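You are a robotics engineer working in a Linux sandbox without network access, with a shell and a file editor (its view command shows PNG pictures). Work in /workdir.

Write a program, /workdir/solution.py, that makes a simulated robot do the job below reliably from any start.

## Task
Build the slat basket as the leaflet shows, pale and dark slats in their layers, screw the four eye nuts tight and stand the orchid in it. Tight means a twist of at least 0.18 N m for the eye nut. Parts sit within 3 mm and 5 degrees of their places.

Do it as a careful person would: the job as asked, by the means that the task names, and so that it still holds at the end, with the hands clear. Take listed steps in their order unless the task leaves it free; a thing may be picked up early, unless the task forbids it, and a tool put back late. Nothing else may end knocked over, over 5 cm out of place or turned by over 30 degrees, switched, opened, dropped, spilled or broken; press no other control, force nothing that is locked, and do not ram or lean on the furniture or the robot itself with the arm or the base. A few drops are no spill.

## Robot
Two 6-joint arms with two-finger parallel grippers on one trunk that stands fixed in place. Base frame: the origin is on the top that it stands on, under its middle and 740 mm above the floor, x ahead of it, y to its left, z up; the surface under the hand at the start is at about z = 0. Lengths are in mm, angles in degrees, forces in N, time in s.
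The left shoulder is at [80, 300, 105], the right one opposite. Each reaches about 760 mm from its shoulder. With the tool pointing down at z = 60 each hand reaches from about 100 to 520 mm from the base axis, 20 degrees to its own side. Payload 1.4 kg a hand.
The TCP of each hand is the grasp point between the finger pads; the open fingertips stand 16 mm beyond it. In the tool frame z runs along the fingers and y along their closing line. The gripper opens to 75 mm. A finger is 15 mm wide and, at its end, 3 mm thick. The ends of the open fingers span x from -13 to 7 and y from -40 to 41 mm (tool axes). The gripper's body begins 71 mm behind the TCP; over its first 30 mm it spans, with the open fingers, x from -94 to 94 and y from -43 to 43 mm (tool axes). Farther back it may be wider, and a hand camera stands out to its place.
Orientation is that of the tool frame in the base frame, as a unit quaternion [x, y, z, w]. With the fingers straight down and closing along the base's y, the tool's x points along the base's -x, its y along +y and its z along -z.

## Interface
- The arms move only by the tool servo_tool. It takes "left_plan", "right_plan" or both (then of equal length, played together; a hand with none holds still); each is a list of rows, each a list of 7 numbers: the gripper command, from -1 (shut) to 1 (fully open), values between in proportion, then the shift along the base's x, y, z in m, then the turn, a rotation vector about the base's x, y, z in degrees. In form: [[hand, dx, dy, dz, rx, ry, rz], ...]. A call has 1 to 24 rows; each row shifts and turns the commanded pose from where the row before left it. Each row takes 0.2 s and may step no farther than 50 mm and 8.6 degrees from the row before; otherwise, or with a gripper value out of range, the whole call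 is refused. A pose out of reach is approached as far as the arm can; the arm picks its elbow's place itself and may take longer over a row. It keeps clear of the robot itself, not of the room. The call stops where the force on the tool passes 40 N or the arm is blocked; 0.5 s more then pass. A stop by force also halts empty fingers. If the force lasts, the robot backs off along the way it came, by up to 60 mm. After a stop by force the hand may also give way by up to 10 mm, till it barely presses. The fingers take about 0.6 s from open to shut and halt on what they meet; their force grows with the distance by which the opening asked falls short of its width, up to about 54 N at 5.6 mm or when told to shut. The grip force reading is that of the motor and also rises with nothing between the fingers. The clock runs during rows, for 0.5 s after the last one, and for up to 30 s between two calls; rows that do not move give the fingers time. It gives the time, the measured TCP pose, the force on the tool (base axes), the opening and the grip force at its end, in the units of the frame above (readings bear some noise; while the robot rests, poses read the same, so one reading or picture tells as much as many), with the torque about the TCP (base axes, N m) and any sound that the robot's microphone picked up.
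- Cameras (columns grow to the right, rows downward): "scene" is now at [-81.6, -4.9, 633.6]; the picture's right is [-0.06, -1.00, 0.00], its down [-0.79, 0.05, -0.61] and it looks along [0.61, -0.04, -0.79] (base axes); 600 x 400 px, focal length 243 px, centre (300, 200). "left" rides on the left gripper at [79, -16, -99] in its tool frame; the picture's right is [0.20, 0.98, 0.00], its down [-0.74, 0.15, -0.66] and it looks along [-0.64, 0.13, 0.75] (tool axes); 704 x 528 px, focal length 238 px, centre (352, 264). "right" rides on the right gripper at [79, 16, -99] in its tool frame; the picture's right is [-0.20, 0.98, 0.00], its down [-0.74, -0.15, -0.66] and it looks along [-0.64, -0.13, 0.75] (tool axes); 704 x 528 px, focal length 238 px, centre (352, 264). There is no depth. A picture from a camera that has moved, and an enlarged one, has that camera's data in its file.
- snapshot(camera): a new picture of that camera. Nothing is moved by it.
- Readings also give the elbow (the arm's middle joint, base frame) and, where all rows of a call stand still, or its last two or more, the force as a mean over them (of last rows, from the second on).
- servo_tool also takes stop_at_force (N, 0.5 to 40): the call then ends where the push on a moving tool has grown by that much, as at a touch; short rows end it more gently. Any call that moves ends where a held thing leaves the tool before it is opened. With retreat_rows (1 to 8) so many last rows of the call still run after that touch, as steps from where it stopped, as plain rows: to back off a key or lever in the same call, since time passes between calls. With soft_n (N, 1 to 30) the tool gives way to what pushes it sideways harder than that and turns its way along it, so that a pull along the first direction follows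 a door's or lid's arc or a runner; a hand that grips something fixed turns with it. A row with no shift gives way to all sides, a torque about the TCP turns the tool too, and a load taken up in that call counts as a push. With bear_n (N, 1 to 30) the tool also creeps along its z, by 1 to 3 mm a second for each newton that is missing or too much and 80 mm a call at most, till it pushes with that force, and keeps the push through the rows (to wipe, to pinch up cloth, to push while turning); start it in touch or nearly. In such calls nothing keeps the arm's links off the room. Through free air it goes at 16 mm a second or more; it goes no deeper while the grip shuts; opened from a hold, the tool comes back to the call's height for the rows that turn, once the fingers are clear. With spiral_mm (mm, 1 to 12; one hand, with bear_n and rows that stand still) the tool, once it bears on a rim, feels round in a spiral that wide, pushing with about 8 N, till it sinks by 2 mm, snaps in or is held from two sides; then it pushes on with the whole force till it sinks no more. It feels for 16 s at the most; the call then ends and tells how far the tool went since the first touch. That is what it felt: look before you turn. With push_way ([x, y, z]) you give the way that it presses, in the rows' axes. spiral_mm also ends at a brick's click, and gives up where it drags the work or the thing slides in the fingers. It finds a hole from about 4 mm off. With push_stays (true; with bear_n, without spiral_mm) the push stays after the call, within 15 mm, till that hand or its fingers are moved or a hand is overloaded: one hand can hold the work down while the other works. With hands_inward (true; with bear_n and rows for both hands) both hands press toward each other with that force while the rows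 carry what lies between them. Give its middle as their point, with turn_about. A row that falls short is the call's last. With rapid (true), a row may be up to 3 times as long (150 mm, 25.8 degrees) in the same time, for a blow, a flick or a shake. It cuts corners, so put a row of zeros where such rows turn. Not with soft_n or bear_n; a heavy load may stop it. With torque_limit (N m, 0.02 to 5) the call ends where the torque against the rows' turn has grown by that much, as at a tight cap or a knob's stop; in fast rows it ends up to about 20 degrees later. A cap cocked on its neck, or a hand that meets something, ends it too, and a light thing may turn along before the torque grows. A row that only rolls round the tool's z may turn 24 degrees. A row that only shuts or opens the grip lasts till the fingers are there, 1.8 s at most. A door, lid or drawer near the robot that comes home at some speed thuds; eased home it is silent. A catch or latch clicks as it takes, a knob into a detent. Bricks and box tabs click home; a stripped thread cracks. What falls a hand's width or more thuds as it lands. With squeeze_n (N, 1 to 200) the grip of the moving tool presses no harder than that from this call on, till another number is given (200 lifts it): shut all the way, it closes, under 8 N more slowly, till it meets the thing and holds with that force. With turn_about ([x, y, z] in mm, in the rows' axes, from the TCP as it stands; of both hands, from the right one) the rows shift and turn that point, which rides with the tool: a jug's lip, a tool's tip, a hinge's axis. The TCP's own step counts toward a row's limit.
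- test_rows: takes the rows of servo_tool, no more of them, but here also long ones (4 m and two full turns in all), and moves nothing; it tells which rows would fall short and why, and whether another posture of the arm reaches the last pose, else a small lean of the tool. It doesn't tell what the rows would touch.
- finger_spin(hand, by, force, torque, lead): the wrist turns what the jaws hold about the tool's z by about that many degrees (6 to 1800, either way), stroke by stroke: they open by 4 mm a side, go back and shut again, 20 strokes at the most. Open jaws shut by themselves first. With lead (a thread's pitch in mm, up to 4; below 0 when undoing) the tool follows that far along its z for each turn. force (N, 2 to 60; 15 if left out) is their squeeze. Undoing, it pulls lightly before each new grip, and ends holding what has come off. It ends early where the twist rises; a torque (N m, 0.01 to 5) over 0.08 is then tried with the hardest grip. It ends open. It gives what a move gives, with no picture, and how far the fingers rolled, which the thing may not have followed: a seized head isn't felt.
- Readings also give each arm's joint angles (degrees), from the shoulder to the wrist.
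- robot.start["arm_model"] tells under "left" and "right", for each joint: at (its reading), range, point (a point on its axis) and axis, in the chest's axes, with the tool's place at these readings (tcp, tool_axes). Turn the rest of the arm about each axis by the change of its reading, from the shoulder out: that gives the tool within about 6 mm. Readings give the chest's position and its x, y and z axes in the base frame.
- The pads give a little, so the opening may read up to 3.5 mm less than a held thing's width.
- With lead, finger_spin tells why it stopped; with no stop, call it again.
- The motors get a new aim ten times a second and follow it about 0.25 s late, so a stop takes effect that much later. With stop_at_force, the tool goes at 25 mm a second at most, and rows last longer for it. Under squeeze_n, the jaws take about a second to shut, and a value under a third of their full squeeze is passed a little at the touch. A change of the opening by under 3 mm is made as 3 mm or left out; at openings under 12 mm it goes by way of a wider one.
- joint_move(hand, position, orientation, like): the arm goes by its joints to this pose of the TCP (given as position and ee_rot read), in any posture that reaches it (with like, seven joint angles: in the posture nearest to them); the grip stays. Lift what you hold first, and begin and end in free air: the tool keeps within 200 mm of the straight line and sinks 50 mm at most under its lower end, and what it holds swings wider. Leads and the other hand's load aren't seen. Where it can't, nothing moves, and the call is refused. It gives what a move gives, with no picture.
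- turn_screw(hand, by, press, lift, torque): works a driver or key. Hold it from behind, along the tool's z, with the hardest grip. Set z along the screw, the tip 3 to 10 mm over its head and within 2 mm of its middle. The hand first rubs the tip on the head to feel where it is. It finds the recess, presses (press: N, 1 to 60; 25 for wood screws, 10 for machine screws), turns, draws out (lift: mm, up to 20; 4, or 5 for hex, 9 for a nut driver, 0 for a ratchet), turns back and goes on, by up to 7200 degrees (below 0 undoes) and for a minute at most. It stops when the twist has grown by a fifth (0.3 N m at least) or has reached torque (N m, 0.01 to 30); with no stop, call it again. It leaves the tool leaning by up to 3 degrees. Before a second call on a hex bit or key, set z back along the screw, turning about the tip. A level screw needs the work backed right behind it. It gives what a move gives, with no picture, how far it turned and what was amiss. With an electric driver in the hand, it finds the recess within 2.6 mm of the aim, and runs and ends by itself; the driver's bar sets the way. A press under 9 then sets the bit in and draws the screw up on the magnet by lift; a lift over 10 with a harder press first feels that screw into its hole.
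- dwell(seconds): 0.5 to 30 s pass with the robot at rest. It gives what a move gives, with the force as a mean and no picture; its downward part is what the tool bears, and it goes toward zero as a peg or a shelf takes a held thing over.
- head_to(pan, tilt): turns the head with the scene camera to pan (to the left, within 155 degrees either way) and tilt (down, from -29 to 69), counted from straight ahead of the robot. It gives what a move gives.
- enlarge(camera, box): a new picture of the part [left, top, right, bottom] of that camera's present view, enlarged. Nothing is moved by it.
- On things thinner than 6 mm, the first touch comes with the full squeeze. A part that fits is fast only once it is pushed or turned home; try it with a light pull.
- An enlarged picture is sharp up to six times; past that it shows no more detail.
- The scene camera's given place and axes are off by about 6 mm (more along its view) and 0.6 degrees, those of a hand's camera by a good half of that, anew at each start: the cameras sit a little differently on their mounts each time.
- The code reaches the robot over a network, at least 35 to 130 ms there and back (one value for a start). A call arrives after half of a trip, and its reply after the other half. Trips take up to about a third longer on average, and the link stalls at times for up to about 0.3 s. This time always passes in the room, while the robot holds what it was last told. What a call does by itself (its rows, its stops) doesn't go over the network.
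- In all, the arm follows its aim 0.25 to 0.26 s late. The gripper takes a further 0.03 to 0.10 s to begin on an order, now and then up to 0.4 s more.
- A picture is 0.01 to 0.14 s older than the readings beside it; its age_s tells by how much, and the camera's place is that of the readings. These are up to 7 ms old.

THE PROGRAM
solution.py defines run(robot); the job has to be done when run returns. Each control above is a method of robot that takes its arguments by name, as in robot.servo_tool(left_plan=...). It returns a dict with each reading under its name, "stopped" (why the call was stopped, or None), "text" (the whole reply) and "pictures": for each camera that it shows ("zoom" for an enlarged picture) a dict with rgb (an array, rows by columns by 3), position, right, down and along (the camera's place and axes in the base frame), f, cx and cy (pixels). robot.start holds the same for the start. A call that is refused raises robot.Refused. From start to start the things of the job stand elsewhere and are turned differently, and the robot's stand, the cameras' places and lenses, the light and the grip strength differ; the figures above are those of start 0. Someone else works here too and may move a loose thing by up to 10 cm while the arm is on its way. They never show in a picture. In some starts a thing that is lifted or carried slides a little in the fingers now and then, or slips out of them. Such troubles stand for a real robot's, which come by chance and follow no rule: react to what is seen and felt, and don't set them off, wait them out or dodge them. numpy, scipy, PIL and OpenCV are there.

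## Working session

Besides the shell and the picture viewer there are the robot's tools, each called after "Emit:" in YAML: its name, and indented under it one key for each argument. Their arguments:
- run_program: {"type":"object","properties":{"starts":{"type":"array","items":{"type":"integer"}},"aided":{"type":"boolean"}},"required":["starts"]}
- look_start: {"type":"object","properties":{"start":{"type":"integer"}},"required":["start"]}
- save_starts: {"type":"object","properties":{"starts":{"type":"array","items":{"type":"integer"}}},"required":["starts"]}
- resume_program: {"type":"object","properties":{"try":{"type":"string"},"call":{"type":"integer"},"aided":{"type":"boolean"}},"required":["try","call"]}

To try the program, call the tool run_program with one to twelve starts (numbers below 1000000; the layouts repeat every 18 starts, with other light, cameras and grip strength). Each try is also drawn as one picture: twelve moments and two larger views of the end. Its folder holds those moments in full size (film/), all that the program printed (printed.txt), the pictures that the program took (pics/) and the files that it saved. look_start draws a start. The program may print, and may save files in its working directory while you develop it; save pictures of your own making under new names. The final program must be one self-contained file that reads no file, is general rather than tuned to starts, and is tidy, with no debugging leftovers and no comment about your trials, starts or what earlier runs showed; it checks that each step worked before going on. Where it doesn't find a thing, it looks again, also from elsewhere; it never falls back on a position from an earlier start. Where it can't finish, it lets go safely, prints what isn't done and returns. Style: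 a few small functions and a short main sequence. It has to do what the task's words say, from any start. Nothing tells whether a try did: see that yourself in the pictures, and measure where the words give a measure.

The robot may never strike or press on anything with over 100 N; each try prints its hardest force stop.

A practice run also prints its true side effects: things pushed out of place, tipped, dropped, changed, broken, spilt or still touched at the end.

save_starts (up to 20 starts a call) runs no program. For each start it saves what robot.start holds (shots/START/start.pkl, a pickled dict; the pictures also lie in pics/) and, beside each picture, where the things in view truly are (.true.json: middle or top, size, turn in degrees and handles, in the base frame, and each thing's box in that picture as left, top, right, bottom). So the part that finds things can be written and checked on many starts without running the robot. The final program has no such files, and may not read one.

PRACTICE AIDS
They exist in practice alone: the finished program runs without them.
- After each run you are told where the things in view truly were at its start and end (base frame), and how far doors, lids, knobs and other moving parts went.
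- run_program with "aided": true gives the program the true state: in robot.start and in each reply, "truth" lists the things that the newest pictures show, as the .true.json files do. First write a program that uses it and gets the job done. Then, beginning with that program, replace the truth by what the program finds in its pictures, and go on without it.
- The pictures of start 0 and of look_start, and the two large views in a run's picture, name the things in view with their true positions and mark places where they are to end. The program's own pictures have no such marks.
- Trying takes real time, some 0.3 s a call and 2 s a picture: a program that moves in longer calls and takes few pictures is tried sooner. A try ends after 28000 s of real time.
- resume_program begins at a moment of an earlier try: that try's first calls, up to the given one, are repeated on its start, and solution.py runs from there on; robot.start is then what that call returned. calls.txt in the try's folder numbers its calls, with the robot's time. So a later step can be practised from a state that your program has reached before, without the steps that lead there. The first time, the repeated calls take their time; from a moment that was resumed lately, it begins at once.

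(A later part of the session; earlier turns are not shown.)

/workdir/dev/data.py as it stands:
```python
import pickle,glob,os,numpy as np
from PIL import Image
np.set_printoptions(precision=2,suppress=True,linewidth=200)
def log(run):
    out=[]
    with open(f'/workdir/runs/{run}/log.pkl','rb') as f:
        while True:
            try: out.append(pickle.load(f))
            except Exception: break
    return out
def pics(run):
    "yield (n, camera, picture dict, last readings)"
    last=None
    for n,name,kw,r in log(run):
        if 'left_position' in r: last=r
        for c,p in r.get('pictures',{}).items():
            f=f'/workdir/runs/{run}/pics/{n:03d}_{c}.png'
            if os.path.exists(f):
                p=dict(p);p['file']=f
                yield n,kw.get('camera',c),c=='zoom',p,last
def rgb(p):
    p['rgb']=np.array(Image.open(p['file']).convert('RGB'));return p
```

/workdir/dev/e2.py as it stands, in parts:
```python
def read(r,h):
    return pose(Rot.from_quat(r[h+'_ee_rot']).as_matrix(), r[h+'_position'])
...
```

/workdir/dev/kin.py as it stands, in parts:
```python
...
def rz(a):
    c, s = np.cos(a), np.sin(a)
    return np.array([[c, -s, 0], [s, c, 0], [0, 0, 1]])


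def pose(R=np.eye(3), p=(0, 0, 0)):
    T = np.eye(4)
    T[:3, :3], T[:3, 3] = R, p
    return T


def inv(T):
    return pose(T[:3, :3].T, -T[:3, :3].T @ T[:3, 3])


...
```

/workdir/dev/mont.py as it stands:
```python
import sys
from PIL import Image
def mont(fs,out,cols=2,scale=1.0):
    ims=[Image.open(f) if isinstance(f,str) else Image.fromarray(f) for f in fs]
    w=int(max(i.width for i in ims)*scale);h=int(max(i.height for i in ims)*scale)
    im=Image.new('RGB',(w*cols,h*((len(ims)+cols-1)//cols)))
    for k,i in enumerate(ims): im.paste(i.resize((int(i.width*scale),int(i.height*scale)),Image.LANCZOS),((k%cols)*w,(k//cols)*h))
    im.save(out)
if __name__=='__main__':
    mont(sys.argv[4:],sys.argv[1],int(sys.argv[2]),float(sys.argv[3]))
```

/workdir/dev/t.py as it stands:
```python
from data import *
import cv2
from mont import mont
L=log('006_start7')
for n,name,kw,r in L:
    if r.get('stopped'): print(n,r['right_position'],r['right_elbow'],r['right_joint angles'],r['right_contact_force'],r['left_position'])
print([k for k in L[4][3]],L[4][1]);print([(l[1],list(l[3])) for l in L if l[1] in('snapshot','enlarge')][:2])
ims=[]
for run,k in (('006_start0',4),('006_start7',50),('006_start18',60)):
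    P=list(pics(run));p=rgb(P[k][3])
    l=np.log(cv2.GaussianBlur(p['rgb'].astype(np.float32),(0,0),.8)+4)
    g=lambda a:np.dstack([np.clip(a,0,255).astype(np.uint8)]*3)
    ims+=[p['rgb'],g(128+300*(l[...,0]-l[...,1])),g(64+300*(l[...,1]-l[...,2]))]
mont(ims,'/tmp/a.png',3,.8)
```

View /tmp/a.png

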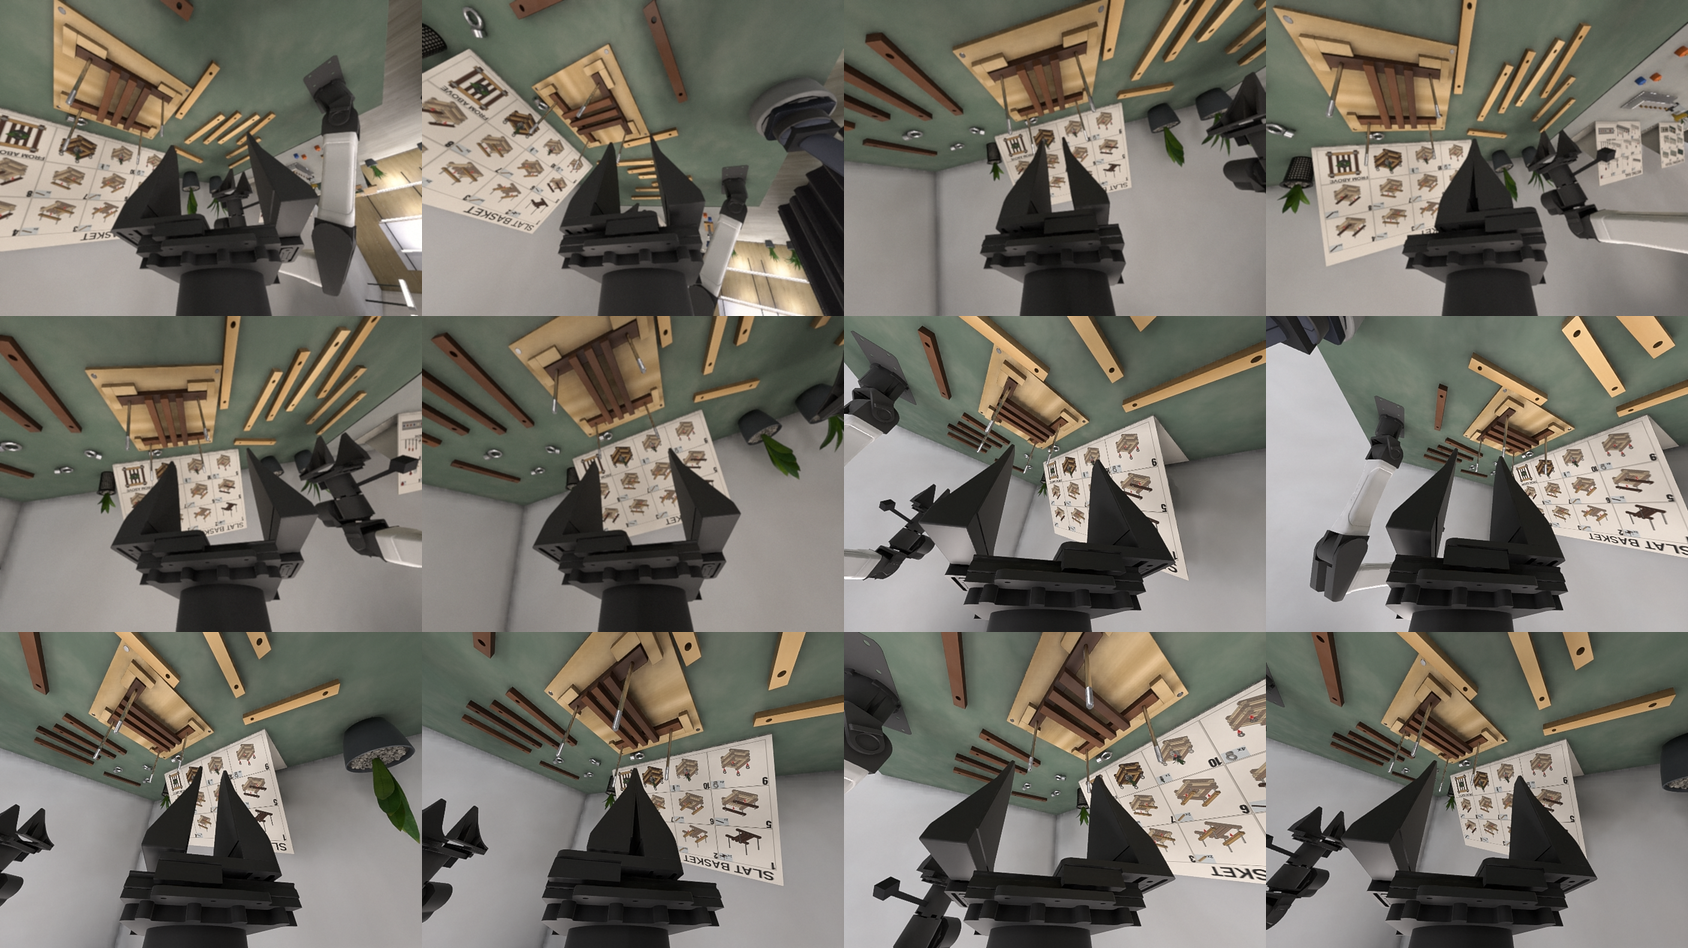

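```bash
cd /workdir/dev; for r in 006_start0 006_start7 006_start18; do ls ../runs/$r/pics/*.png | wc -l; done; ls ../runs/006_start0/pics | grep png | tr '\n' ' ' | head -c 700; python3 -c "
from data import *
print([(l[0],l[1]) for l in log('006_start0') if l[3].get('pictures')][:12])"
```

```text
91
91
91
000_left.png 000_right.png 000_scene.png 008_right.png 009_zoom.png 013_right.png 014_zoom.png 018_right.png 019_zoom.png 022_right.png 023_zoom.png 027_right.png 028_zoom.png 031_right.png 032_zoom.png 036_right.png 037_zoom.png 040_right.png 041_zoom.png 045_right.png 046_zoom.png 049_right.png 050_zoom.png 054_right.png 055_zoom.png 058_right.png 059_zoom.png 063_right.png 064_zoom.png 067_right.png 068_zoom.png 072_right.png 073_zoom.png 077_right.png 078_zoom.png 081_right.png 082_zoom.png 086_right.png 087_zoom.png 090_right.png 091_zoom.png 095_right.png 096_zoom.png 099_right.png 100_zoom.png 104_right.png 105_zoom.png 116_left.png 117_zoom.png 120_left.png 121_zoom.png 125_left.png [(0, 'start'), (7, 'snapshot'), (8, 'enlarge'), (11, 'snapshot'), (12, 'enlarge'), (15, 'snapshot'), (16, 'enlarge'), (19, 'snapshot'), (20, 'enlarge'), (23, 'snapshot'), (24, 'enlarge'), (27, 'snapshot')]
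```

```bash
cd /workdir/dev; head -16 ../runs/006_start0/calls.txt | tr '\n' ';'; python3 - <<'E'
import re
s=open('data.py').read()
s=s.replace("""    last=None
""","""    last=None
    fs=sorted(glob.glob(f'/workdir/runs/{run}/pics/*.png'),key=lambda f:int(os.path.basename(f).split('_')[0]))
    byc={c:[f for f in fs if f.endswith(c+'.png')] for c in ('left','right','scene','zoom')}
""").replace("f=f'/workdir/runs/{run}/pics/{n:03d}_{c}.png'","f=byc[c].pop(0) if byc[c] else ''")
open('data.py','w').write(s)
E
python3 t.py >/dev/null
```

```text
1 0.8 s servo_tool;2 1.9 s servo_tool;3 4.2 s servo_tool;4 5.4 s servo_tool;5 9.1 s servo_tool;6 10.1 s servo_tool;7 10.3 s snapshot;8 10.5 s enlarge;9 12.0 s servo_tool;10 13.0 s servo_tool;11 13.2 s snapshot;12 13.3 s enlarge;13 16.2 s servo_tool;14 17.3 s servo_tool;15 17.4 s snapshot;16 17.6 s enlarge;
```

View /tmp/a.png

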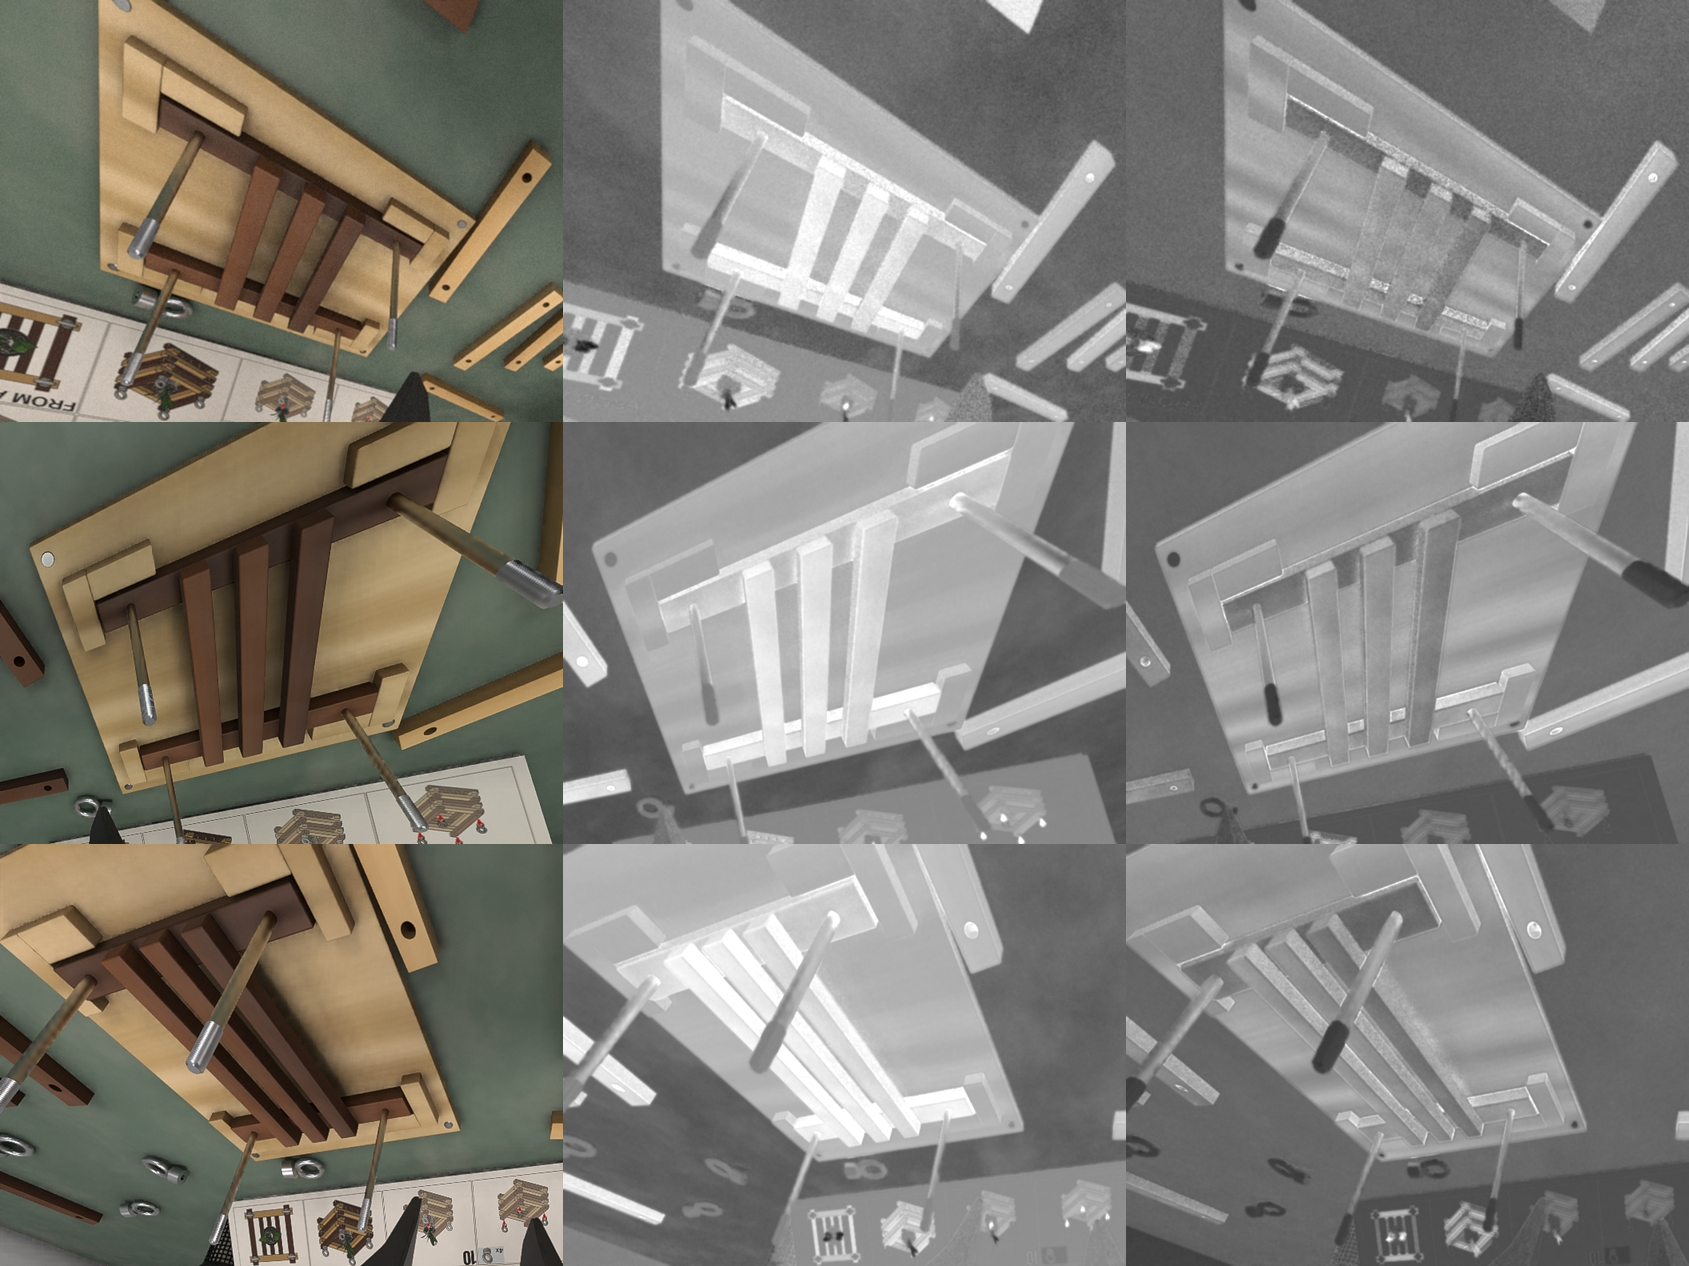

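```bash
cd /workdir/dev; cat > t.py <<'E'
from data import *
import cv2
from scipy.ndimage import gaussian_filter
def feats(rgb):
    l=np.log(cv2.GaussianBlur(rgb.astype(np.float32),(0,0),1.)+4);return l[...,0]-l[...,1],l[...,1]-l[...,2],l[...,1]
def stats(rgb):
    a,b,l=feats(rgb)
    top=np.zeros_like(a,bool);top[:220]=1
    m=top&(a<np.percentile(a[top],30)+.04)
    t=np.array([np.median(a[m]),np.median(b[m]),np.median(l[m])])
    A,B,L=a-t[0],b-t[1],l-t[2]
    g=np.zeros_like(top);g[480:,310:400]=1
    f=lambda m:np.array([np.median(A[m]),np.median(B[m]),np.median(L[m])]) if m.sum()>200 else np.zeros(3)
    return t,f(g),f(top&(A>.27)&(B>.17)&(L>.2)),f(top&(A>.42)&(L<-.1)&(B<.22))
for s in range(0,18):
    d=pickle.load(open(f'../shots/{s}/start.pkl','rb'))
    for c in ('left','right'): print(s,c[0],*stats(d['pictures'][c]['rgb']))
for n,c,z,p,r in list(pics('006_start18'))[3::12]: print(n,c,z,*stats(rgb(p)['rgb']))
E
python3 t.py
```

```text
0 l [-0.09  0.14  4.68] [ 0.11 -0.12 -1.37] [0.28 0.21 0.38] [0. 0. 0.]
0 r [-0.09  0.12  4.59] [ 0.1  -0.13 -0.72] [0. 0. 0.] [ 0.45  0.14 -0.4 ]
1 l [-0.13  0.1   4.69] [ 0.11 -0.11 -1.28] [0.31 0.26 0.32] [0. 0. 0.]
1 r [-0.1   0.09  4.57] [ 0.11 -0.12 -0.79] [0.28 0.23 0.43] [ 0.44  0.13 -0.27]
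2 l [-0.08  0.14  4.44] [ 0.11 -0.11 -1.23] [0.29 0.23 0.44] [0. 0. 0.]
2 r [-0.09  0.12  4.67] [ 0.11 -0.12 -0.74] [0. 0. 0.] [ 0.45  0.15 -0.28]
3 l [-0.2   0.08  4.78] [ 0.11 -0.13 -1.29] [0.28 0.2  0.49] [0. 0. 0.]
3 r [-0.14  0.12  4.53] [ 0.12 -0.14 -0.74] [0. 0. 0.] [ 0.45  0.15 -0.34]
4 l [-0.07  0.14  4.7 ] [ 0.13 -0.12 -1.33] [0.31 0.26 0.38] [0. 0. 0.]
4 r [-0.11  0.12  4.71] [ 0.12 -0.15 -0.89] [0. 0. 0.] [ 0.44  0.15 -0.48]
5 l [-0.13  0.11  4.75] [ 0.12 -0.12 -1.25] [0.29 0.21 0.46] [0. 0. 0.]
5 r [-0.12  0.14  4.71] [ 0.12 -0.13 -0.93] [0.28 0.21 0.33] [ 0.45  0.14 -0.3 ]
6 l [-0.09  0.1   4.68] [ 0.1  -0.11 -1.3 ] [0.29 0.21 0.45] [0. 0. 0.]
6 r [-0.16  0.08  4.6 ] [ 0.1  -0.12 -0.7 ] [0. 0. 0.] [ 0.44  0.12 -0.3 ]
7 l [-0.11  0.14  4.66] [ 0.11 -0.13 -1.09] [0.28 0.22 0.38] [ 0.44  0.13 -0.36]
7 r [-0.11  0.12  4.59] [ 0.12 -0.15 -0.84] [0. 0. 0.] [ 0.44  0.11 -0.3 ]
8 l [-0.1   0.11  4.64] [ 0.11 -0.1  -1.23] [0.3  0.23 0.4 ] [0. 0. 0.]
8 r [-0.11  0.11  4.61] [ 0.11 -0.12 -0.81] [0. 0. 0.] [ 0.44  0.13 -0.23]
9 l [-0.13  0.11  4.71] [ 0.11 -0.13 -1.35] [0.29 0.22 0.48] [0. 0. 0.]
9 r [-0.08  0.13  4.65] [ 0.11 -0.13 -0.94] [0.28 0.22 0.36] [ 0.45  0.15 -0.28]
10 l [-0.1  0.1  4.8] [ 0.12 -0.1  -1.39] [0.29 0.22 0.39] [0. 0. 0.]
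10 r [-0.12  0.11  4.61] [ 0.11 -0.12 -0.78] [0. 0. 0.] [ 0.45  0.15 -0.31]
11 l [-0.12  0.11  4.92] [ 0.11 -0.12 -1.16] [0.28 0.22 0.42] [0. 0. 0.]
11 r [-0.13  0.12  4.56] [ 0.11 -0.14 -0.78] [0. 0. 0.] [ 0.46  0.16 -0.52]
12 l [-0.11  0.1   4.67] [ 0.1  -0.11 -1.36] [0.29 0.22 0.47] [0. 0. 0.]
12 r [-0.15  0.08  4.73] [ 0.1  -0.13 -1.  ] [0.28 0.21 0.36] [ 0.46  0.15 -0.28]
13 l [-0.1   0.12  4.58] [ 0.12 -0.13 -1.23] [0.28 0.2  0.48] [0. 0. 0.]
13 r [-0.1   0.12  4.7 ] [ 0.11 -0.14 -0.73] [0. 0. 0.] [ 0.45  0.15 -0.76]
14 l [-0.07  0.17  4.64] [ 0.11 -0.1  -1.36] [0.28 0.22 0.44] [0. 0. 0.]
14 r [-0.08  0.14  4.55] [ 0.11 -0.13 -0.76] [0. 0. 0.] [ 0.44  0.14 -0.33]
15 l [-0.06  0.14  4.77] [ 0.11 -0.11 -1.27] [0.28 0.22 0.43] [0. 0. 0.]
15 r [-0.09  0.1   4.55] [ 0.1  -0.13 -0.78] [0. 0. 0.] [ 0.45  0.15 -0.37]
16 l [-0.08  0.1   4.64] [ 0.11 -0.11 -1.3 ] [0.29 0.21 0.46] [0. 0. 0.]
16 r [-0.12  0.09  4.75] [ 0.11 -0.11 -1.05] [0.28 0.21 0.34] [ 0.45  0.14 -0.3 ]
17 l [-0.1   0.13  4.71] [ 0.1  -0.11 -1.34] [0.28 0.21 0.34] [0. 0. 0.]
17 r [-0.12  0.1   4.62] [ 0.1  -0.14 -0.65] [0. 0. 0.] [ 0.45  0.15 -0.42]
7 right False [-0.08  0.14  4.67] [ 0.11 -0.12 -0.97] [0.29 0.21 0.36] [ 0.47  0.16 -0.39]
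31 right False [-0.09  0.15  4.63] [ 0.11 -0.12 -0.98] [0.29 0.21 0.37] [ 0.46  0.12 -0.42]
55 right False [-0.08  0.15  4.64] [ 0.11 -0.12 -0.94] [0.29 0.21 0.38] [ 0.45  0.13 -0.47]
79 right False [-0.08  0.15  4.66] [ 0.11 -0.11 -1.04] [0.29 0.21 0.34] [ 0.46  0.14 -0.43]
109 left False [-0.09  0.12  4.65] [ 0.12 -0.12 -1.23] [0.29 0.21 0.42] [ 0.46  0.15 -0.34]
133 left False [-0.09  0.12  4.64] [ 0.11 -0.12 -1.23] [0.29 0.22 0.4 ] [ 0.46  0.16 -0.48]
157 left False [-0.09  0.12  4.81] [ 0.12 -0.12 -1.2 ] [0.29 0.22 0.42] [ 0.45  0.15 -0.5 ]
181 left False [-0.1   0.12  4.69] [ 0.12 -0.12 -1.12] [0.29 0.22 0.4 ] [ 0.46  0.17 -0.46]
```

```bash
cd /workdir/dev; cat > vis.py <<'E'
import cv2
from scipy.ndimage import map_coordinates

TABLE, PALE, DARK, GREY, ANY = range(5)
HUES = np.array([[0.0, 0.0], [0.29, 0.22], [0.45, 0.15], [0.11, -0.12]])


def apply(T, P):
    return np.asarray(P, float) @ T[:3, :3].T + T[:3, 3]


def nudge(d):
    """The pose of a small shift d[:3] and rotation vector d[3:] (radians)."""
    return pose(Rot.from_rotvec(d[3:]).as_matrix(), d[:3])


def twist(T):
    return np.r_[T[:3, 3], Rot.from_matrix(T[:3, :3]).as_rotvec()]


def chroma(rgb, blur=0.8):
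    light = np.log(cv2.GaussianBlur(rgb.astype(np.float32), (0, 0), blur) + 4)
    return light[..., :2] - light[..., 1:]


def table_hue(rgb):
    hue = chroma(rgb, 1.5)[:220].reshape(-1, 2)
    return np.median(hue[hue[:, 0] < np.percentile(hue[:, 0], 30) + 0.04], axis=0)


class View:
    """A picture with its lens and each pixel's likeness to table, pale wood, dark wood and grey."""

    def __init__(self, picture, tint):
        self.rgb = picture["rgb"].astype(np.float32)
        self.f, self.centre = picture["f"], np.array([picture["cx"], picture["cy"]]) - 0.5
        self.hue = chroma(self.rgb) - tint
        far = (((self.hue[:, :, None] - HUES) / [0.06, 0.09]) ** 2).sum(-1)
        like = np.exp(-0.5 * (far - far.min(-1, keepdims=True))).astype(np.float32)
        self.like = like / like.sum(-1, keepdims=True)
        self.hidden = np.zeros(self.rgb.shape[:2], np.uint8)

    def project(self, P):
        return self.f * P[..., :2] / np.maximum(P[..., 2:], 1e-3) + self.centre

    def rays(self, uv):
        return np.concatenate([(uv - self.centre) / self.f, np.ones_like(uv[..., :1])], -1)

    def shows(self, uv, border=2):
        h, w = self.hidden.shape
        u, v = np.round(np.clip(uv, -1, 9999)).astype(int).T
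        inside = (u >= border) & (v >= border) & (u < w - border) & (v < h - border)
        return (inside & (self.hidden[v.clip(0, h - 1), u.clip(0, w - 1)] == 0)).T


def pixels(image, uv):
    flat = uv.reshape(-1, uv.shape[-2], 2).astype(np.float32)
    out = cv2.remap(image, flat[..., 0], flat[..., 1], cv2.INTER_LINEAR, borderMode=cv2.BORDER_REPLICATE)
    return out.reshape(uv.shape[:-1] + image.shape[2:])


def first_hit(boxes, eye, rays):
    """For each ray, the run to the first box (rows: middle, half size, tone) and that box's tone."""
    rays = np.where(np.abs(rays) < 1e-9, 1e-9, rays)[:, None]
    a, b = (boxes[:, :3] - boxes[:, 3:6] - eye) / rays, (boxes[:, :3] + boxes[:, 3:6] - eye) / rays
    near, far = np.minimum(a, b).max(-1), np.maximum(a, b).min(-1)
    near = np.where((near < far) & (far > 0), near, np.inf)
    run = near.min(1)
    return run, np.where(np.isfinite(run), boxes[near.argmin(1), 6], TABLE).astype(int)


def box_rims(box, eye, step):
    """Points on a box's outline as seen from the eye, with the outline's direction and a way outward."""
    middle, half = box[:3], box[3:6]
    facing = lambda axis, sign: sign * (eye[axis] - middle[axis]) > half[axis]
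    out = []
    for axis in range(3):
        i, j = (axis + 1) % 3, (axis + 2) % 3
        for si in (-1, 1):
            for sj in (-1, 1):
                if facing(i, si) != facing(j, sj):
                    t = np.linspace(2 - half[axis], half[axis] - 2, max(2, int(2 * half[axis] / step)))
                    rim = np.zeros((len(t), 3, 3))
                    rim[:, 0, axis], rim[:, 0, i], rim[:, 0, j] = t, si * half[i], sj * half[j]
                    rim[:, 0] += middle
                    rim[:, 1, axis], rim[:, 2, i], rim[:, 2, j] = 1, si, sj
                    out.append(rim)
    return np.concatenate(out) if out else np.zeros((0, 3, 3))


def post_rims(x, y, low, high, radius, eye, step):
    """The same for the two sides of an upright cylinder."""
    toward = np.arctan2(eye[1] - y, eye[0] - x)
    spread = np.arccos(min(1.0, radius / np.hypot(eye[0] - x, eye[1] - y)))
    return np.array([[[x + radius * np.cos(a), y + radius * np.sin(a), z], [0, 0, 1], [np.cos(a), np.sin(a), 0]]
                     for a in (toward - spread, toward + spread)
                     for z in np.linspace(low, high, max(2, int((high - low) / step)))])


def normals(view, X, rims):
    P = apply(X, rims[:, 0])
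    uv = view.project(P)
    along = view.project(P + 0.1 * rims[:, 1] @ X[:3, :3].T) - uv
    n = along[:, ::-1] * [1, -1] / (np.linalg.norm(along, axis=1, keepdims=True) + 1e-9)
    outward = view.project(P + 0.1 * rims[:, 2] @ X[:3, :3].T) - uv
    return P, uv, n * np.sign((n * outward).sum(1, keepdims=True))


def outline(view, X, boxes, posts=(), step=4.0):
    """The visible rims of a body at X in the camera's frame, with the tones inside and outside of them."""
    eye = inv(X)[:3, 3]
    parts = [(box_rims(b, eye, step), b[6]) for b in boxes]
    parts += [(post_rims(*p[:5], eye, step / 2), p[5]) for p in posts]
    rims = np.concatenate([r for r, _ in parts])
    inner = np.concatenate([np.full(len(r), t, int) for r, t in parts])
    P, uv, n = normals(view, X, rims)
    keep = (P[:, 2] > 20) & view.shows(uv)
    rims, inner, uv, n = rims[keep], inner[keep], uv[keep], n[keep]
    keep = first_hit(boxes, eye, rims[:, 0] + 0.2 * rims[:, 2] - eye)[0] > 0.99
    outer = [first_hit(boxes, eye, view.rays(uv + s * n) @ X[:3, :3])[1] for s in (1.0, 3.5)]
    keep &= (outer[0] == outer[1]) & (outer[0] != inner)
    return rims[keep], inner[keep], outer[0][keep]


def contrast(view, uv, n, inner, outer, offsets):
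    """How well each rim's two tones meet at these offsets along its normal, from 0 to 1."""
    rows = np.arange(len(uv))[:, None]
    side = lambda s: pixels(view.like, uv[:, None] + (offsets + s)[:, None] * n[:, None])
    within, beyond = (side(-1.2) + side(-2.4)) / 2, (side(1.2) + side(2.4)) / 2
    cols = np.arange(len(offsets))
    own = within[rows, cols, inner[:, None]]
    other = np.where(outer[:, None] == ANY, 1 - beyond[rows, cols, inner[:, None]],
                     beyond[rows, cols, np.minimum(outer, GREY)[:, None]])
    return own * other


def match(view, uv, n, inner, outer, reach):
    """The offset of the picture's edge from each rim, and a weight for it."""
    offsets = np.arange(-reach, reach + 0.01, 0.5)
    good = contrast(view, uv, n, inner, outer, offsets)
    best = (good * np.exp(-0.5 * (offsets / reach) ** 2)).argmax(1)
    near = np.arange(-2.5, 2.51, 0.25)
    line = uv[:, None] + (offsets[best][:, None] + near)[..., None] * n[:, None]
    slope = ((pixels(view.rgb, line + 0.6 * n[:, None]) - pixels(view.rgb, line - 0.6 * n[:, None])) ** 2).sum(-1)
    slope = np.maximum(slope - 0.35 * slope.max(1, keepdims=True), 0) + 1e-9
    offset = offsets[best] + (slope * near).sum(1) / slope.sum(1)
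    return offset, good.max(1) * (good.max(1) > 0.25) * view.shows(uv + offset[:, None] * n)


def fit(view, X, edges, prior, reaches=(8, 4, 2), noise=1.0):
    """Move a body from X (camera frame) till its edges lie on the picture's.

    prior is the information on X in the body's frame. Returns the pose, the information
    that the picture gave, and the share of the rims that were found."""
    start, gained, share = X, np.zeros((6, 6)), 0.0
    for reach in reaches:
        rims, inner, outer = edges(view, X)
        if len(rims) < 8:
            return X, gained, 0.0
        P, uv, n = normals(view, X, rims)
        offset, weight = match(view, uv, n, inner, outer, reach)
        aim = uv + offset[:, None] * n
        for scale in (0.7 * reach, 0.4 * reach, 0.3 * reach, 0.3 * reach):
            P = apply(X, rims[:, 0])
            miss = ((aim - view.project(P)) * n).sum(1)
            g = view.f / P[:, 2:] * np.c_[n, -(n * P[:, :2]).sum(1) / P[:, 2]] @ X[:3, :3]
            J = np.c_[g, np.cross(rims[:, 0], g)]
            w = weight / (1 + (miss / scale) ** 2) ** 2 / noise ** 2
            gained = J.T @ (w[:, None] * J)
            X = X @ nudge(np.linalg.solve(gained + prior, J.T @ (w * miss) - prior @ twist(inv(start) @ X)))
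        share = np.mean((weight > 0) & (np.abs(miss) < 1.5))
    return X, gained, share


def spread(shift, turn):
    """The information of a pose known to within shift (mm) and turn (degrees) about each axis."""
    return np.diag(np.r_[np.ones(3) * shift, np.radians(np.ones(3) * turn)] ** -2.0)


def slide(view, X, edges, reach):
    """Turn the camera by up to reach pixels so that the body's outline falls best on the picture."""
    rims, inner, outer = edges(view, X)
    if len(rims) < 8:
        return X
    some = slice(None, None, len(rims) // 250 + 1)
    _, uv, n = normals(view, X, rims[some])
    grid = np.stack(np.meshgrid(*2 * [np.arange(-reach, reach + 1, 2.0)]), -1).reshape(-1, 2)
    soft = cv2.GaussianBlur(view.like, (0, 0), 1.5)
    rows, cols = np.arange(len(uv))[:, None], np.arange(len(grid))
    own = pixels(soft, (uv - 3 * n)[:, None] + grid)[rows, cols, inner[some, None]]
    other = pixels(soft, (uv + 3 * n)[:, None] + grid)[rows, cols, np.minimum(outer[some, None], GREY)]
    middle = uv.mean(0)
    a, b = view.rays(np.array([middle, middle + grid[(own * other).sum(0).argmax()]]))
    return nudge(np.r_[0, 0, 0, np.cross(a, b) / np.linalg.norm(a) / np.linalg.norm(b)]) @ X
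E
cat > jig.py <<'E'
from kin import *
exec(open('vis.py').read())
from data import *
def jigboxes(p):
    bx,by,bz,cx,cw,cl,fl,fw,fp,kh,kx,ky,k0,k1=p[:14]
    B=[[0,0,bz/2,bx,by,bz/2,PALE]]
    B+=[[s*cx,0,bz+7,cw,cl,7,DARK] for s in(-1,1)]
    B+=[[0,s*fp,bz+21,fl,fw,7,DARK] for s in(-1,0,1)]
    for sx in(-1,1):
        for sy in(-1,1):
            B+=[[sx*(kx+7),sy*(k0+ky)/2,bz+kh/2,7,(ky-k0)/2,kh/2,PALE],[sx*(k1+kx+14)/2,sy*(ky+7),bz+kh/2,(kx+14-k1)/2,7,kh/2,PALE]]
    return np.array(B,float)
def camT(p): return pose(np.array([p['right'],p['down'],p['along']]).T,p['position'])
def orth(T):
    u,_,v=np.linalg.svd(T[:3,:3]);return pose(u@v,T[:3,3])
def draw(view,X,rims,col=(255,0,255),im=None,s=1):
    im=cv2.resize(view.rgb.astype(np.uint8),None,fx=s,fy=s,interpolation=cv2.INTER_CUBIC) if im is None else im
    for u,v in view.project(apply(X,rims[:,0])): cv2.circle(im,(int(((u+.5)*s-.5)*8),int(((v+.5)*s-.5)*8)),6,col,-1,cv2.LINE_AA,3)
    return im
P0=np.array([108,108,6,62,9,80,70,7,27,12,72,81,45,40,62,62,127,3.])
def posts(p): return [(sx*p[14],sy*p[15],p[16]-16,p[16]-2,p[17],GREY) for sx in(-1,1) for sy in(-1,1)]
E
cat > t.py <<'E'
from jig import *
from mont import mont
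import time
ims=[];out=[]
for run,B in (('006_start0',pose(rz(.007),[378,-102,0])),('006_start18',pose(rz(.007),[378,-102,0]))):
    tint={};t=time.time()
    for n,c,z,p,r in pics(run):
        if c=='scene': continue
        rgb(p)
        if n==0: tint[c]=table_hue(p['rgb']);continue
        v=View(p,tint[c]);E=lambda v,X:outline(v,X,jigboxes(P0),posts(P0))
        if not z:
            X=inv(orth(camT(p)))@B
            X=slide(v,X,E,26)
            X,I,sh=fit(v,X,E,spread(10,4),(8,8,5,4,2))
        else: X,I,sh=fit(v,X,E,spread(10,4),(4,3,2))
        out.append((run,n,c,z,X,sh))
        print('%d:%.2f'%(n,sh),end=' ')
        if z and len(ims)<6 and n%5==0: ims.append(draw(v,X,E(v,X)[0]))
    print(time.time()-t)
pickle.dump(out,open('fits.pkl','wb'))
mont(ims,'/tmp/a.png',3,.85)
E
python3 t.py
```

```text
7:0.79 8:0.71 11:0.80 12:0.75 15:0.76 16:0.65 19:0.76 20:0.76 23:0.78 24:0.75 27:0.76 28:0.71 31:0.75 32:0.60 35:0.76 36:0.69 39:0.82 40:0.67 43:0.78 44:0.69 47:0.77 48:0.74 51:0.82 52:0.68 55:0.72 56:0.63 59:0.77 60:0.72 63:0.75 64:0.72 67:0.71 68:0.53 71:0.78 72:0.62 75:0.80 76:0.72 79:0.72 80:0.64 83:0.78 84:0.71 87:0.82 88:0.77 91:0.80 92:0.72 101:0.77 102:0.67 105:0.74 106:0.70 109:0.76 110:0.75 113:0.80 114:0.67 117:0.87 118:0.73 121:0.76 122:0.70 125:0.70 126:0.69 129:0.81 130:0.78 133:0.71 134:0.63 137:0.87 138:0.69 141:0.78 142:0.75 145:0.79 146:0.68 149:0.79 150:0.72 153:0.80 154:0.69 157:0.79 158:0.65 161:0.85 162:0.77 165:0.77 166:0.71 169:0.79 170:0.78 173:0.75 174:0.65 177:0.81 178:0.73 181:0.73 182:0.60 185:0.77 186:0.68 11.951542377471924
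7:0.43 8:0.32 11:0.79 12:0.74 15:0.75 16:0.67 19:0.76 20:0.73 23:0.79 24:0.74 27:0.77 28:0.73 31:0.73 32:0.55 35:0.81 36:0.71 39:0.46 40:0.36 43:0.77 44:0.70 47:0.77 48:0.76 51:0.82 52:0.68 55:0.73 56:0.63 59:0.75 60:0.71 63:0.72 64:0.72 67:0.71 68:0.53 71:0.80 72:0.62 75:0.80 76:0.70 79:0.44 80:0.33 83:0.75 84:0.68 87:0.81 88:0.77 91:0.81 92:0.70 101:0.75 102:0.67 105:0.72 106:0.66 109:0.80 110:0.73 113:0.80 114:0.67 117:0.88 118:0.74 121:0.74 122:0.71 125:0.74 126:0.67 129:0.80 130:0.77 133:0.70 134:0.62 137:0.88 138:0.70 141:0.80 142:0.75 145:0.76 146:0.68 149:0.78 150:0.74 153:0.78 154:0.71 157:0.77 158:0.62 161:0.84 162:0.76 165:0.78 166:0.71 169:0.81 170:0.79 173:0.75 174:0.63 177:0.81 178:0.73 181:0.72 182:0.55 185:0.76 186:0.67 12.29393458366394
```

View /tmp/a.png

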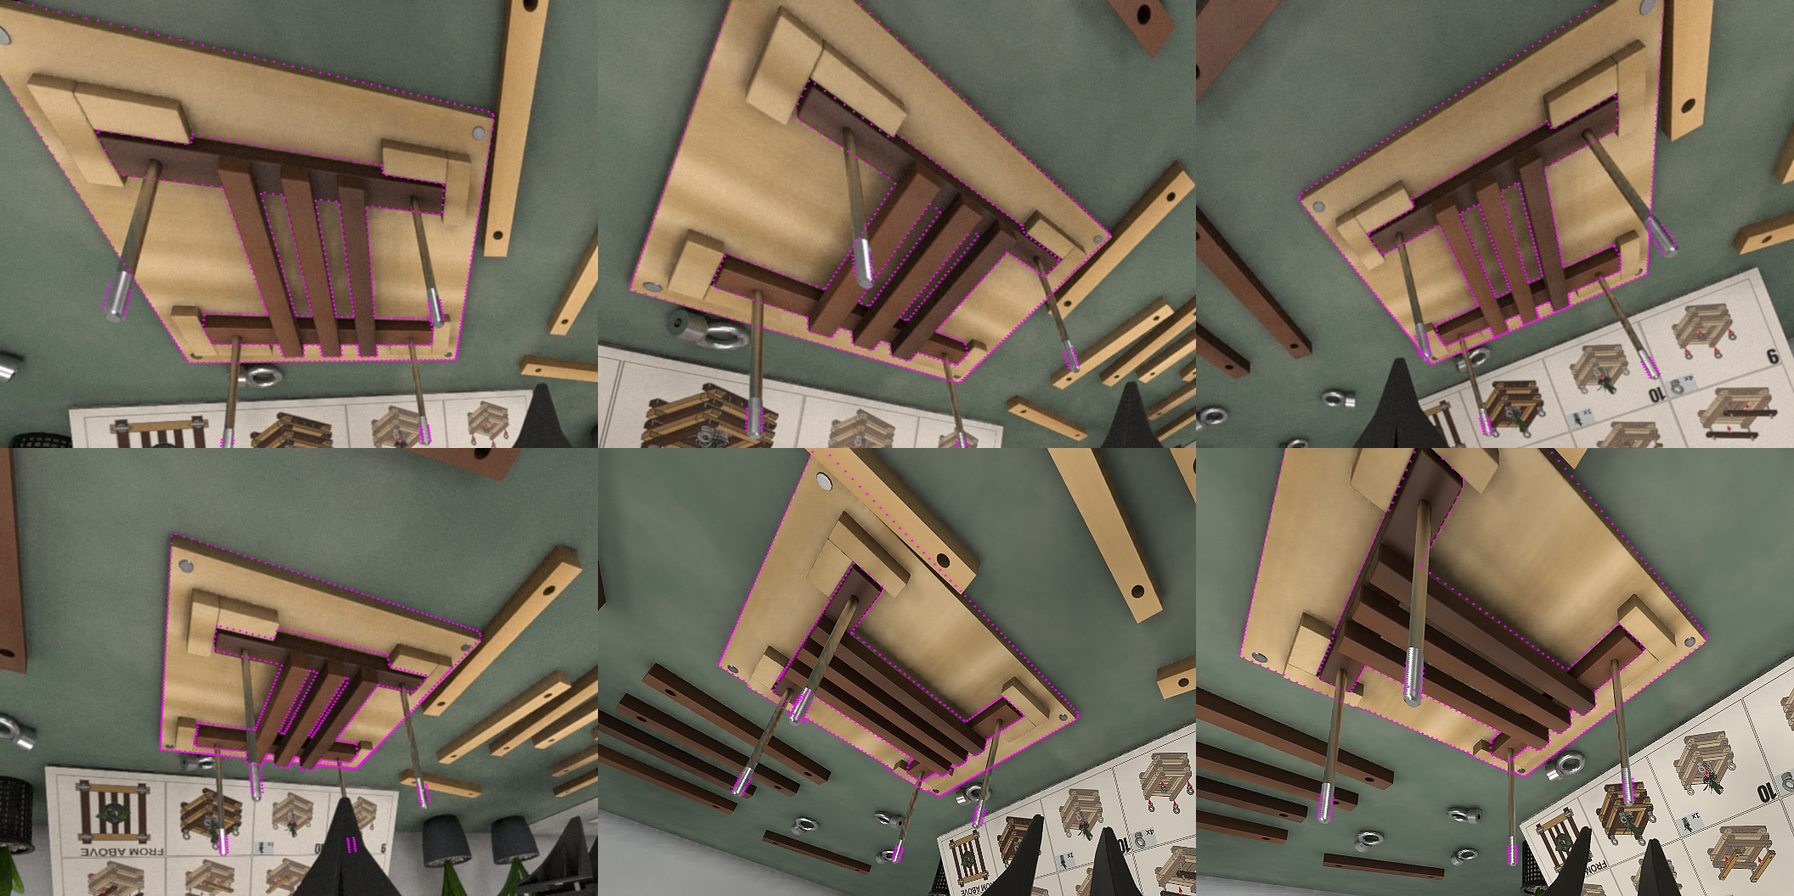

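```bash
cd /workdir/dev; cat > t.py <<'E'
from jig import *
from mont import mont
import json
fits={(r,n):(X,sh) for r,n,c,z,X,sh in pickle.load(open('fits.pkl','rb'))}
V=[]
for run in ('006_start0','006_start18'):
    tint={}
    for n,c,z,p,r in pics(run):
        if c=='scene': continue
        rgb(p)
        if n==0: tint[c]=table_hue(p['rgb']);continue
        if z and fits[run,n][1]>.5 and len(V)<70: V.append([View(p,tint[c]),fits[run,n][0]])
names='bx by bz cx cw cl fl fw fp kh kx ky k0 k1 rx ry rt rr ox oy oa'.split()
p=np.r_[P0,0,0,0];p[17]=2.6
def model(p):
    B=jigboxes(p);return B,posts(p)
def pts(p,idx,loc,a):
    B,Q=model(p);Q=np.array(Q);P=np.zeros((len(idx),3));m=idx>=0
    P[m]=B[idx[m],:3]+B[idx[m],3:6]*loc[m]
    k=-idx[~m]-1;P[~m]=np.c_[Q[k,:2]+p[17]*loc[~m,:2],loc[~m,2]]
    base=(~m)|((idx>=1)&(idx<=5));P[base]=apply(pose(rz(np.radians(p[20])),[p[18],p[19],0]),P[base])
    return P
sig=np.array([3,3,.5,2,.5,.05,2,1,2,2,2,2,4,4,2,2,1e-3,1,1,1,1]);p0=p.copy()
for it in range(6):
    H=np.diag(sig**-2.);g=-H@(p-p0);B,Q=model(p);st=[]
    for w_ in V:
        v,X=w_;rims,inner,outer=outline(v,X,B,Q)
        d=np.abs(np.abs(rims[:,None,0]-B[:,:3])-B[:,3:6]);ins=(np.abs(rims[:,None,0]-B[:,:3])<=B[:,3:6]+1e-6).all(-1)&((d<1e-6).sum(-1)>=2)&(B[:,6]==inner[:,None])
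        idx=ins.argmax(1);loc=(rims[:,0]-B[idx,:3])/B[idx,3:6];m=inner==GREY
        k=np.linalg.norm(rims[m,0][:,None,:2]-np.array(Q)[:,:2],axis=-1).argmin(1);idx[m]=-k-1;loc[m]=np.c_[rims[m,2,:2],rims[m,0,2]]
        rims[:,0]=pts(p,idx,loc,0)
        P,uv,n=normals(v,X,rims);off,w=match(v,uv,n,inner,outer,5 if it<3 else 3)
        w=w/(1+(off/(2.5 if it<3 else 1.2))**2)**2*.2
        gg=v.f/P[:,2:]*np.c_[n,-(n*P[:,:2]).sum(1)/P[:,2]]@X[:3,:3];J=np.c_[gg,np.cross(rims[:,0],gg)]
        K=np.array([((pts(p+1e-3*e,idx,loc,0)-rims[:,0])*gg).sum(1)*1e3 for e in np.eye(len(p))]).T
        A=np.linalg.inv(J.T@(w[:,None]*J));C=J.T@(w[:,None]*K);b=J.T@(w*off)
        H+=K.T@(w[:,None]*K)-C.T@A@C;g+=K.T@(w*off)-C.T@A@b;st.append((A,C,b,np.median(np.abs(off[w>0]))))
    dp=np.linalg.solve(H,g);p=p+dp
    for w_,(A,C,b,_) in zip(V,st): w_[1]=w_[1]@nudge(A@(b-C@dp))
    print(np.mean([s[3] for s in st]),' '.join('%s=%.2f'%x for x in zip(names,p)))
print(np.sqrt(np.diag(np.linalg.inv(H))))
np.save('p.npy',p)
ims=[]
for k in (3,30):
    v,X=V[k];B,Q=model(p);r=np.concatenate([outline(v,X,B,Q)[0]]+[np.array([[[q[0]+2*np.cos(a),q[1]+2*np.sin(a),p[16]]]*3 for a in np.arange(0,6.28,.6)]) for q in Q]);ims.append(draw(v,X,r,s=1.3))
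mont(ims,'/tmp/a.png',2,1)
E
python3 t.py
```

```text
0.5374409834135998 bx=108.26 by=108.02 bz=8.25 cx=62.37 cw=8.66 cl=80.11 fl=70.34 fw=6.52 fp=27.04 kh=11.64 kx=72.90 ky=81.56 k0=45.15 k1=40.20 rx=62.46 ry=62.15 rt=127.00 rr=2.69 ox=-0.04 oy=-0.09 oa=0.00
0.40358527946584133 bx=108.40 by=108.06 bz=9.05 cx=62.53 cw=8.56 cl=80.12 fl=70.55 fw=6.37 fp=27.07 kh=11.48 kx=73.23 ky=81.78 k0=45.28 k1=40.13 rx=62.68 ry=62.20 rt=127.00 rr=2.72 ox=-0.06 oy=-0.13 oa=-0.00
0.37380756625271877 bx=108.45 by=108.07 bz=9.27 cx=62.58 cw=8.54 cl=80.12 fl=70.64 fw=6.33 fp=27.08 kh=11.43 kx=73.30 ky=81.83 k0=45.33 k1=39.96 rx=62.75 ry=62.20 rt=127.00 rr=2.73 ox=-0.07 oy=-0.15 oa=-0.00
0.3612538254957144 bx=108.56 by=108.16 bz=9.24 cx=62.65 cw=8.52 cl=80.07 fl=70.71 fw=6.31 fp=27.09 kh=11.44 kx=73.39 ky=81.91 k0=45.39 k1=39.81 rx=62.79 ry=62.22 rt=127.00 rr=2.74 ox=-0.07 oy=-0.18 oa=-0.00
0.33521290153812094 bx=108.64 by=108.22 bz=9.24 cx=62.71 cw=8.52 cl=80.07 fl=70.76 fw=6.30 fp=27.11 kh=11.45 kx=73.46 ky=81.97 k0=45.44 k1=39.73 rx=62.83 ry=62.24 rt=127.00 rr=2.74 ox=-0.07 oy=-0.20 oa=-0.00
0.32598865761374884 bx=108.67 by=108.25 bz=9.24 cx=62.73 cw=8.52 cl=80.07 fl=70.78 fw=6.30 fp=27.11 kh=11.45 kx=73.49 ky=81.99 k0=45.47 k1=39.64 rx=62.84 ry=62.25 rt=127.00 rr=2.74 ox=-0.06 oy=-0.21 oa=-0.00
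[0.12 0.12 0.12 0.07 0.03 0.05 0.13 0.02 0.04 0.08 0.11 0.11 0.19 0.63 0.11 0.09 0.   0.04 0.05 0.04 0.02]
```

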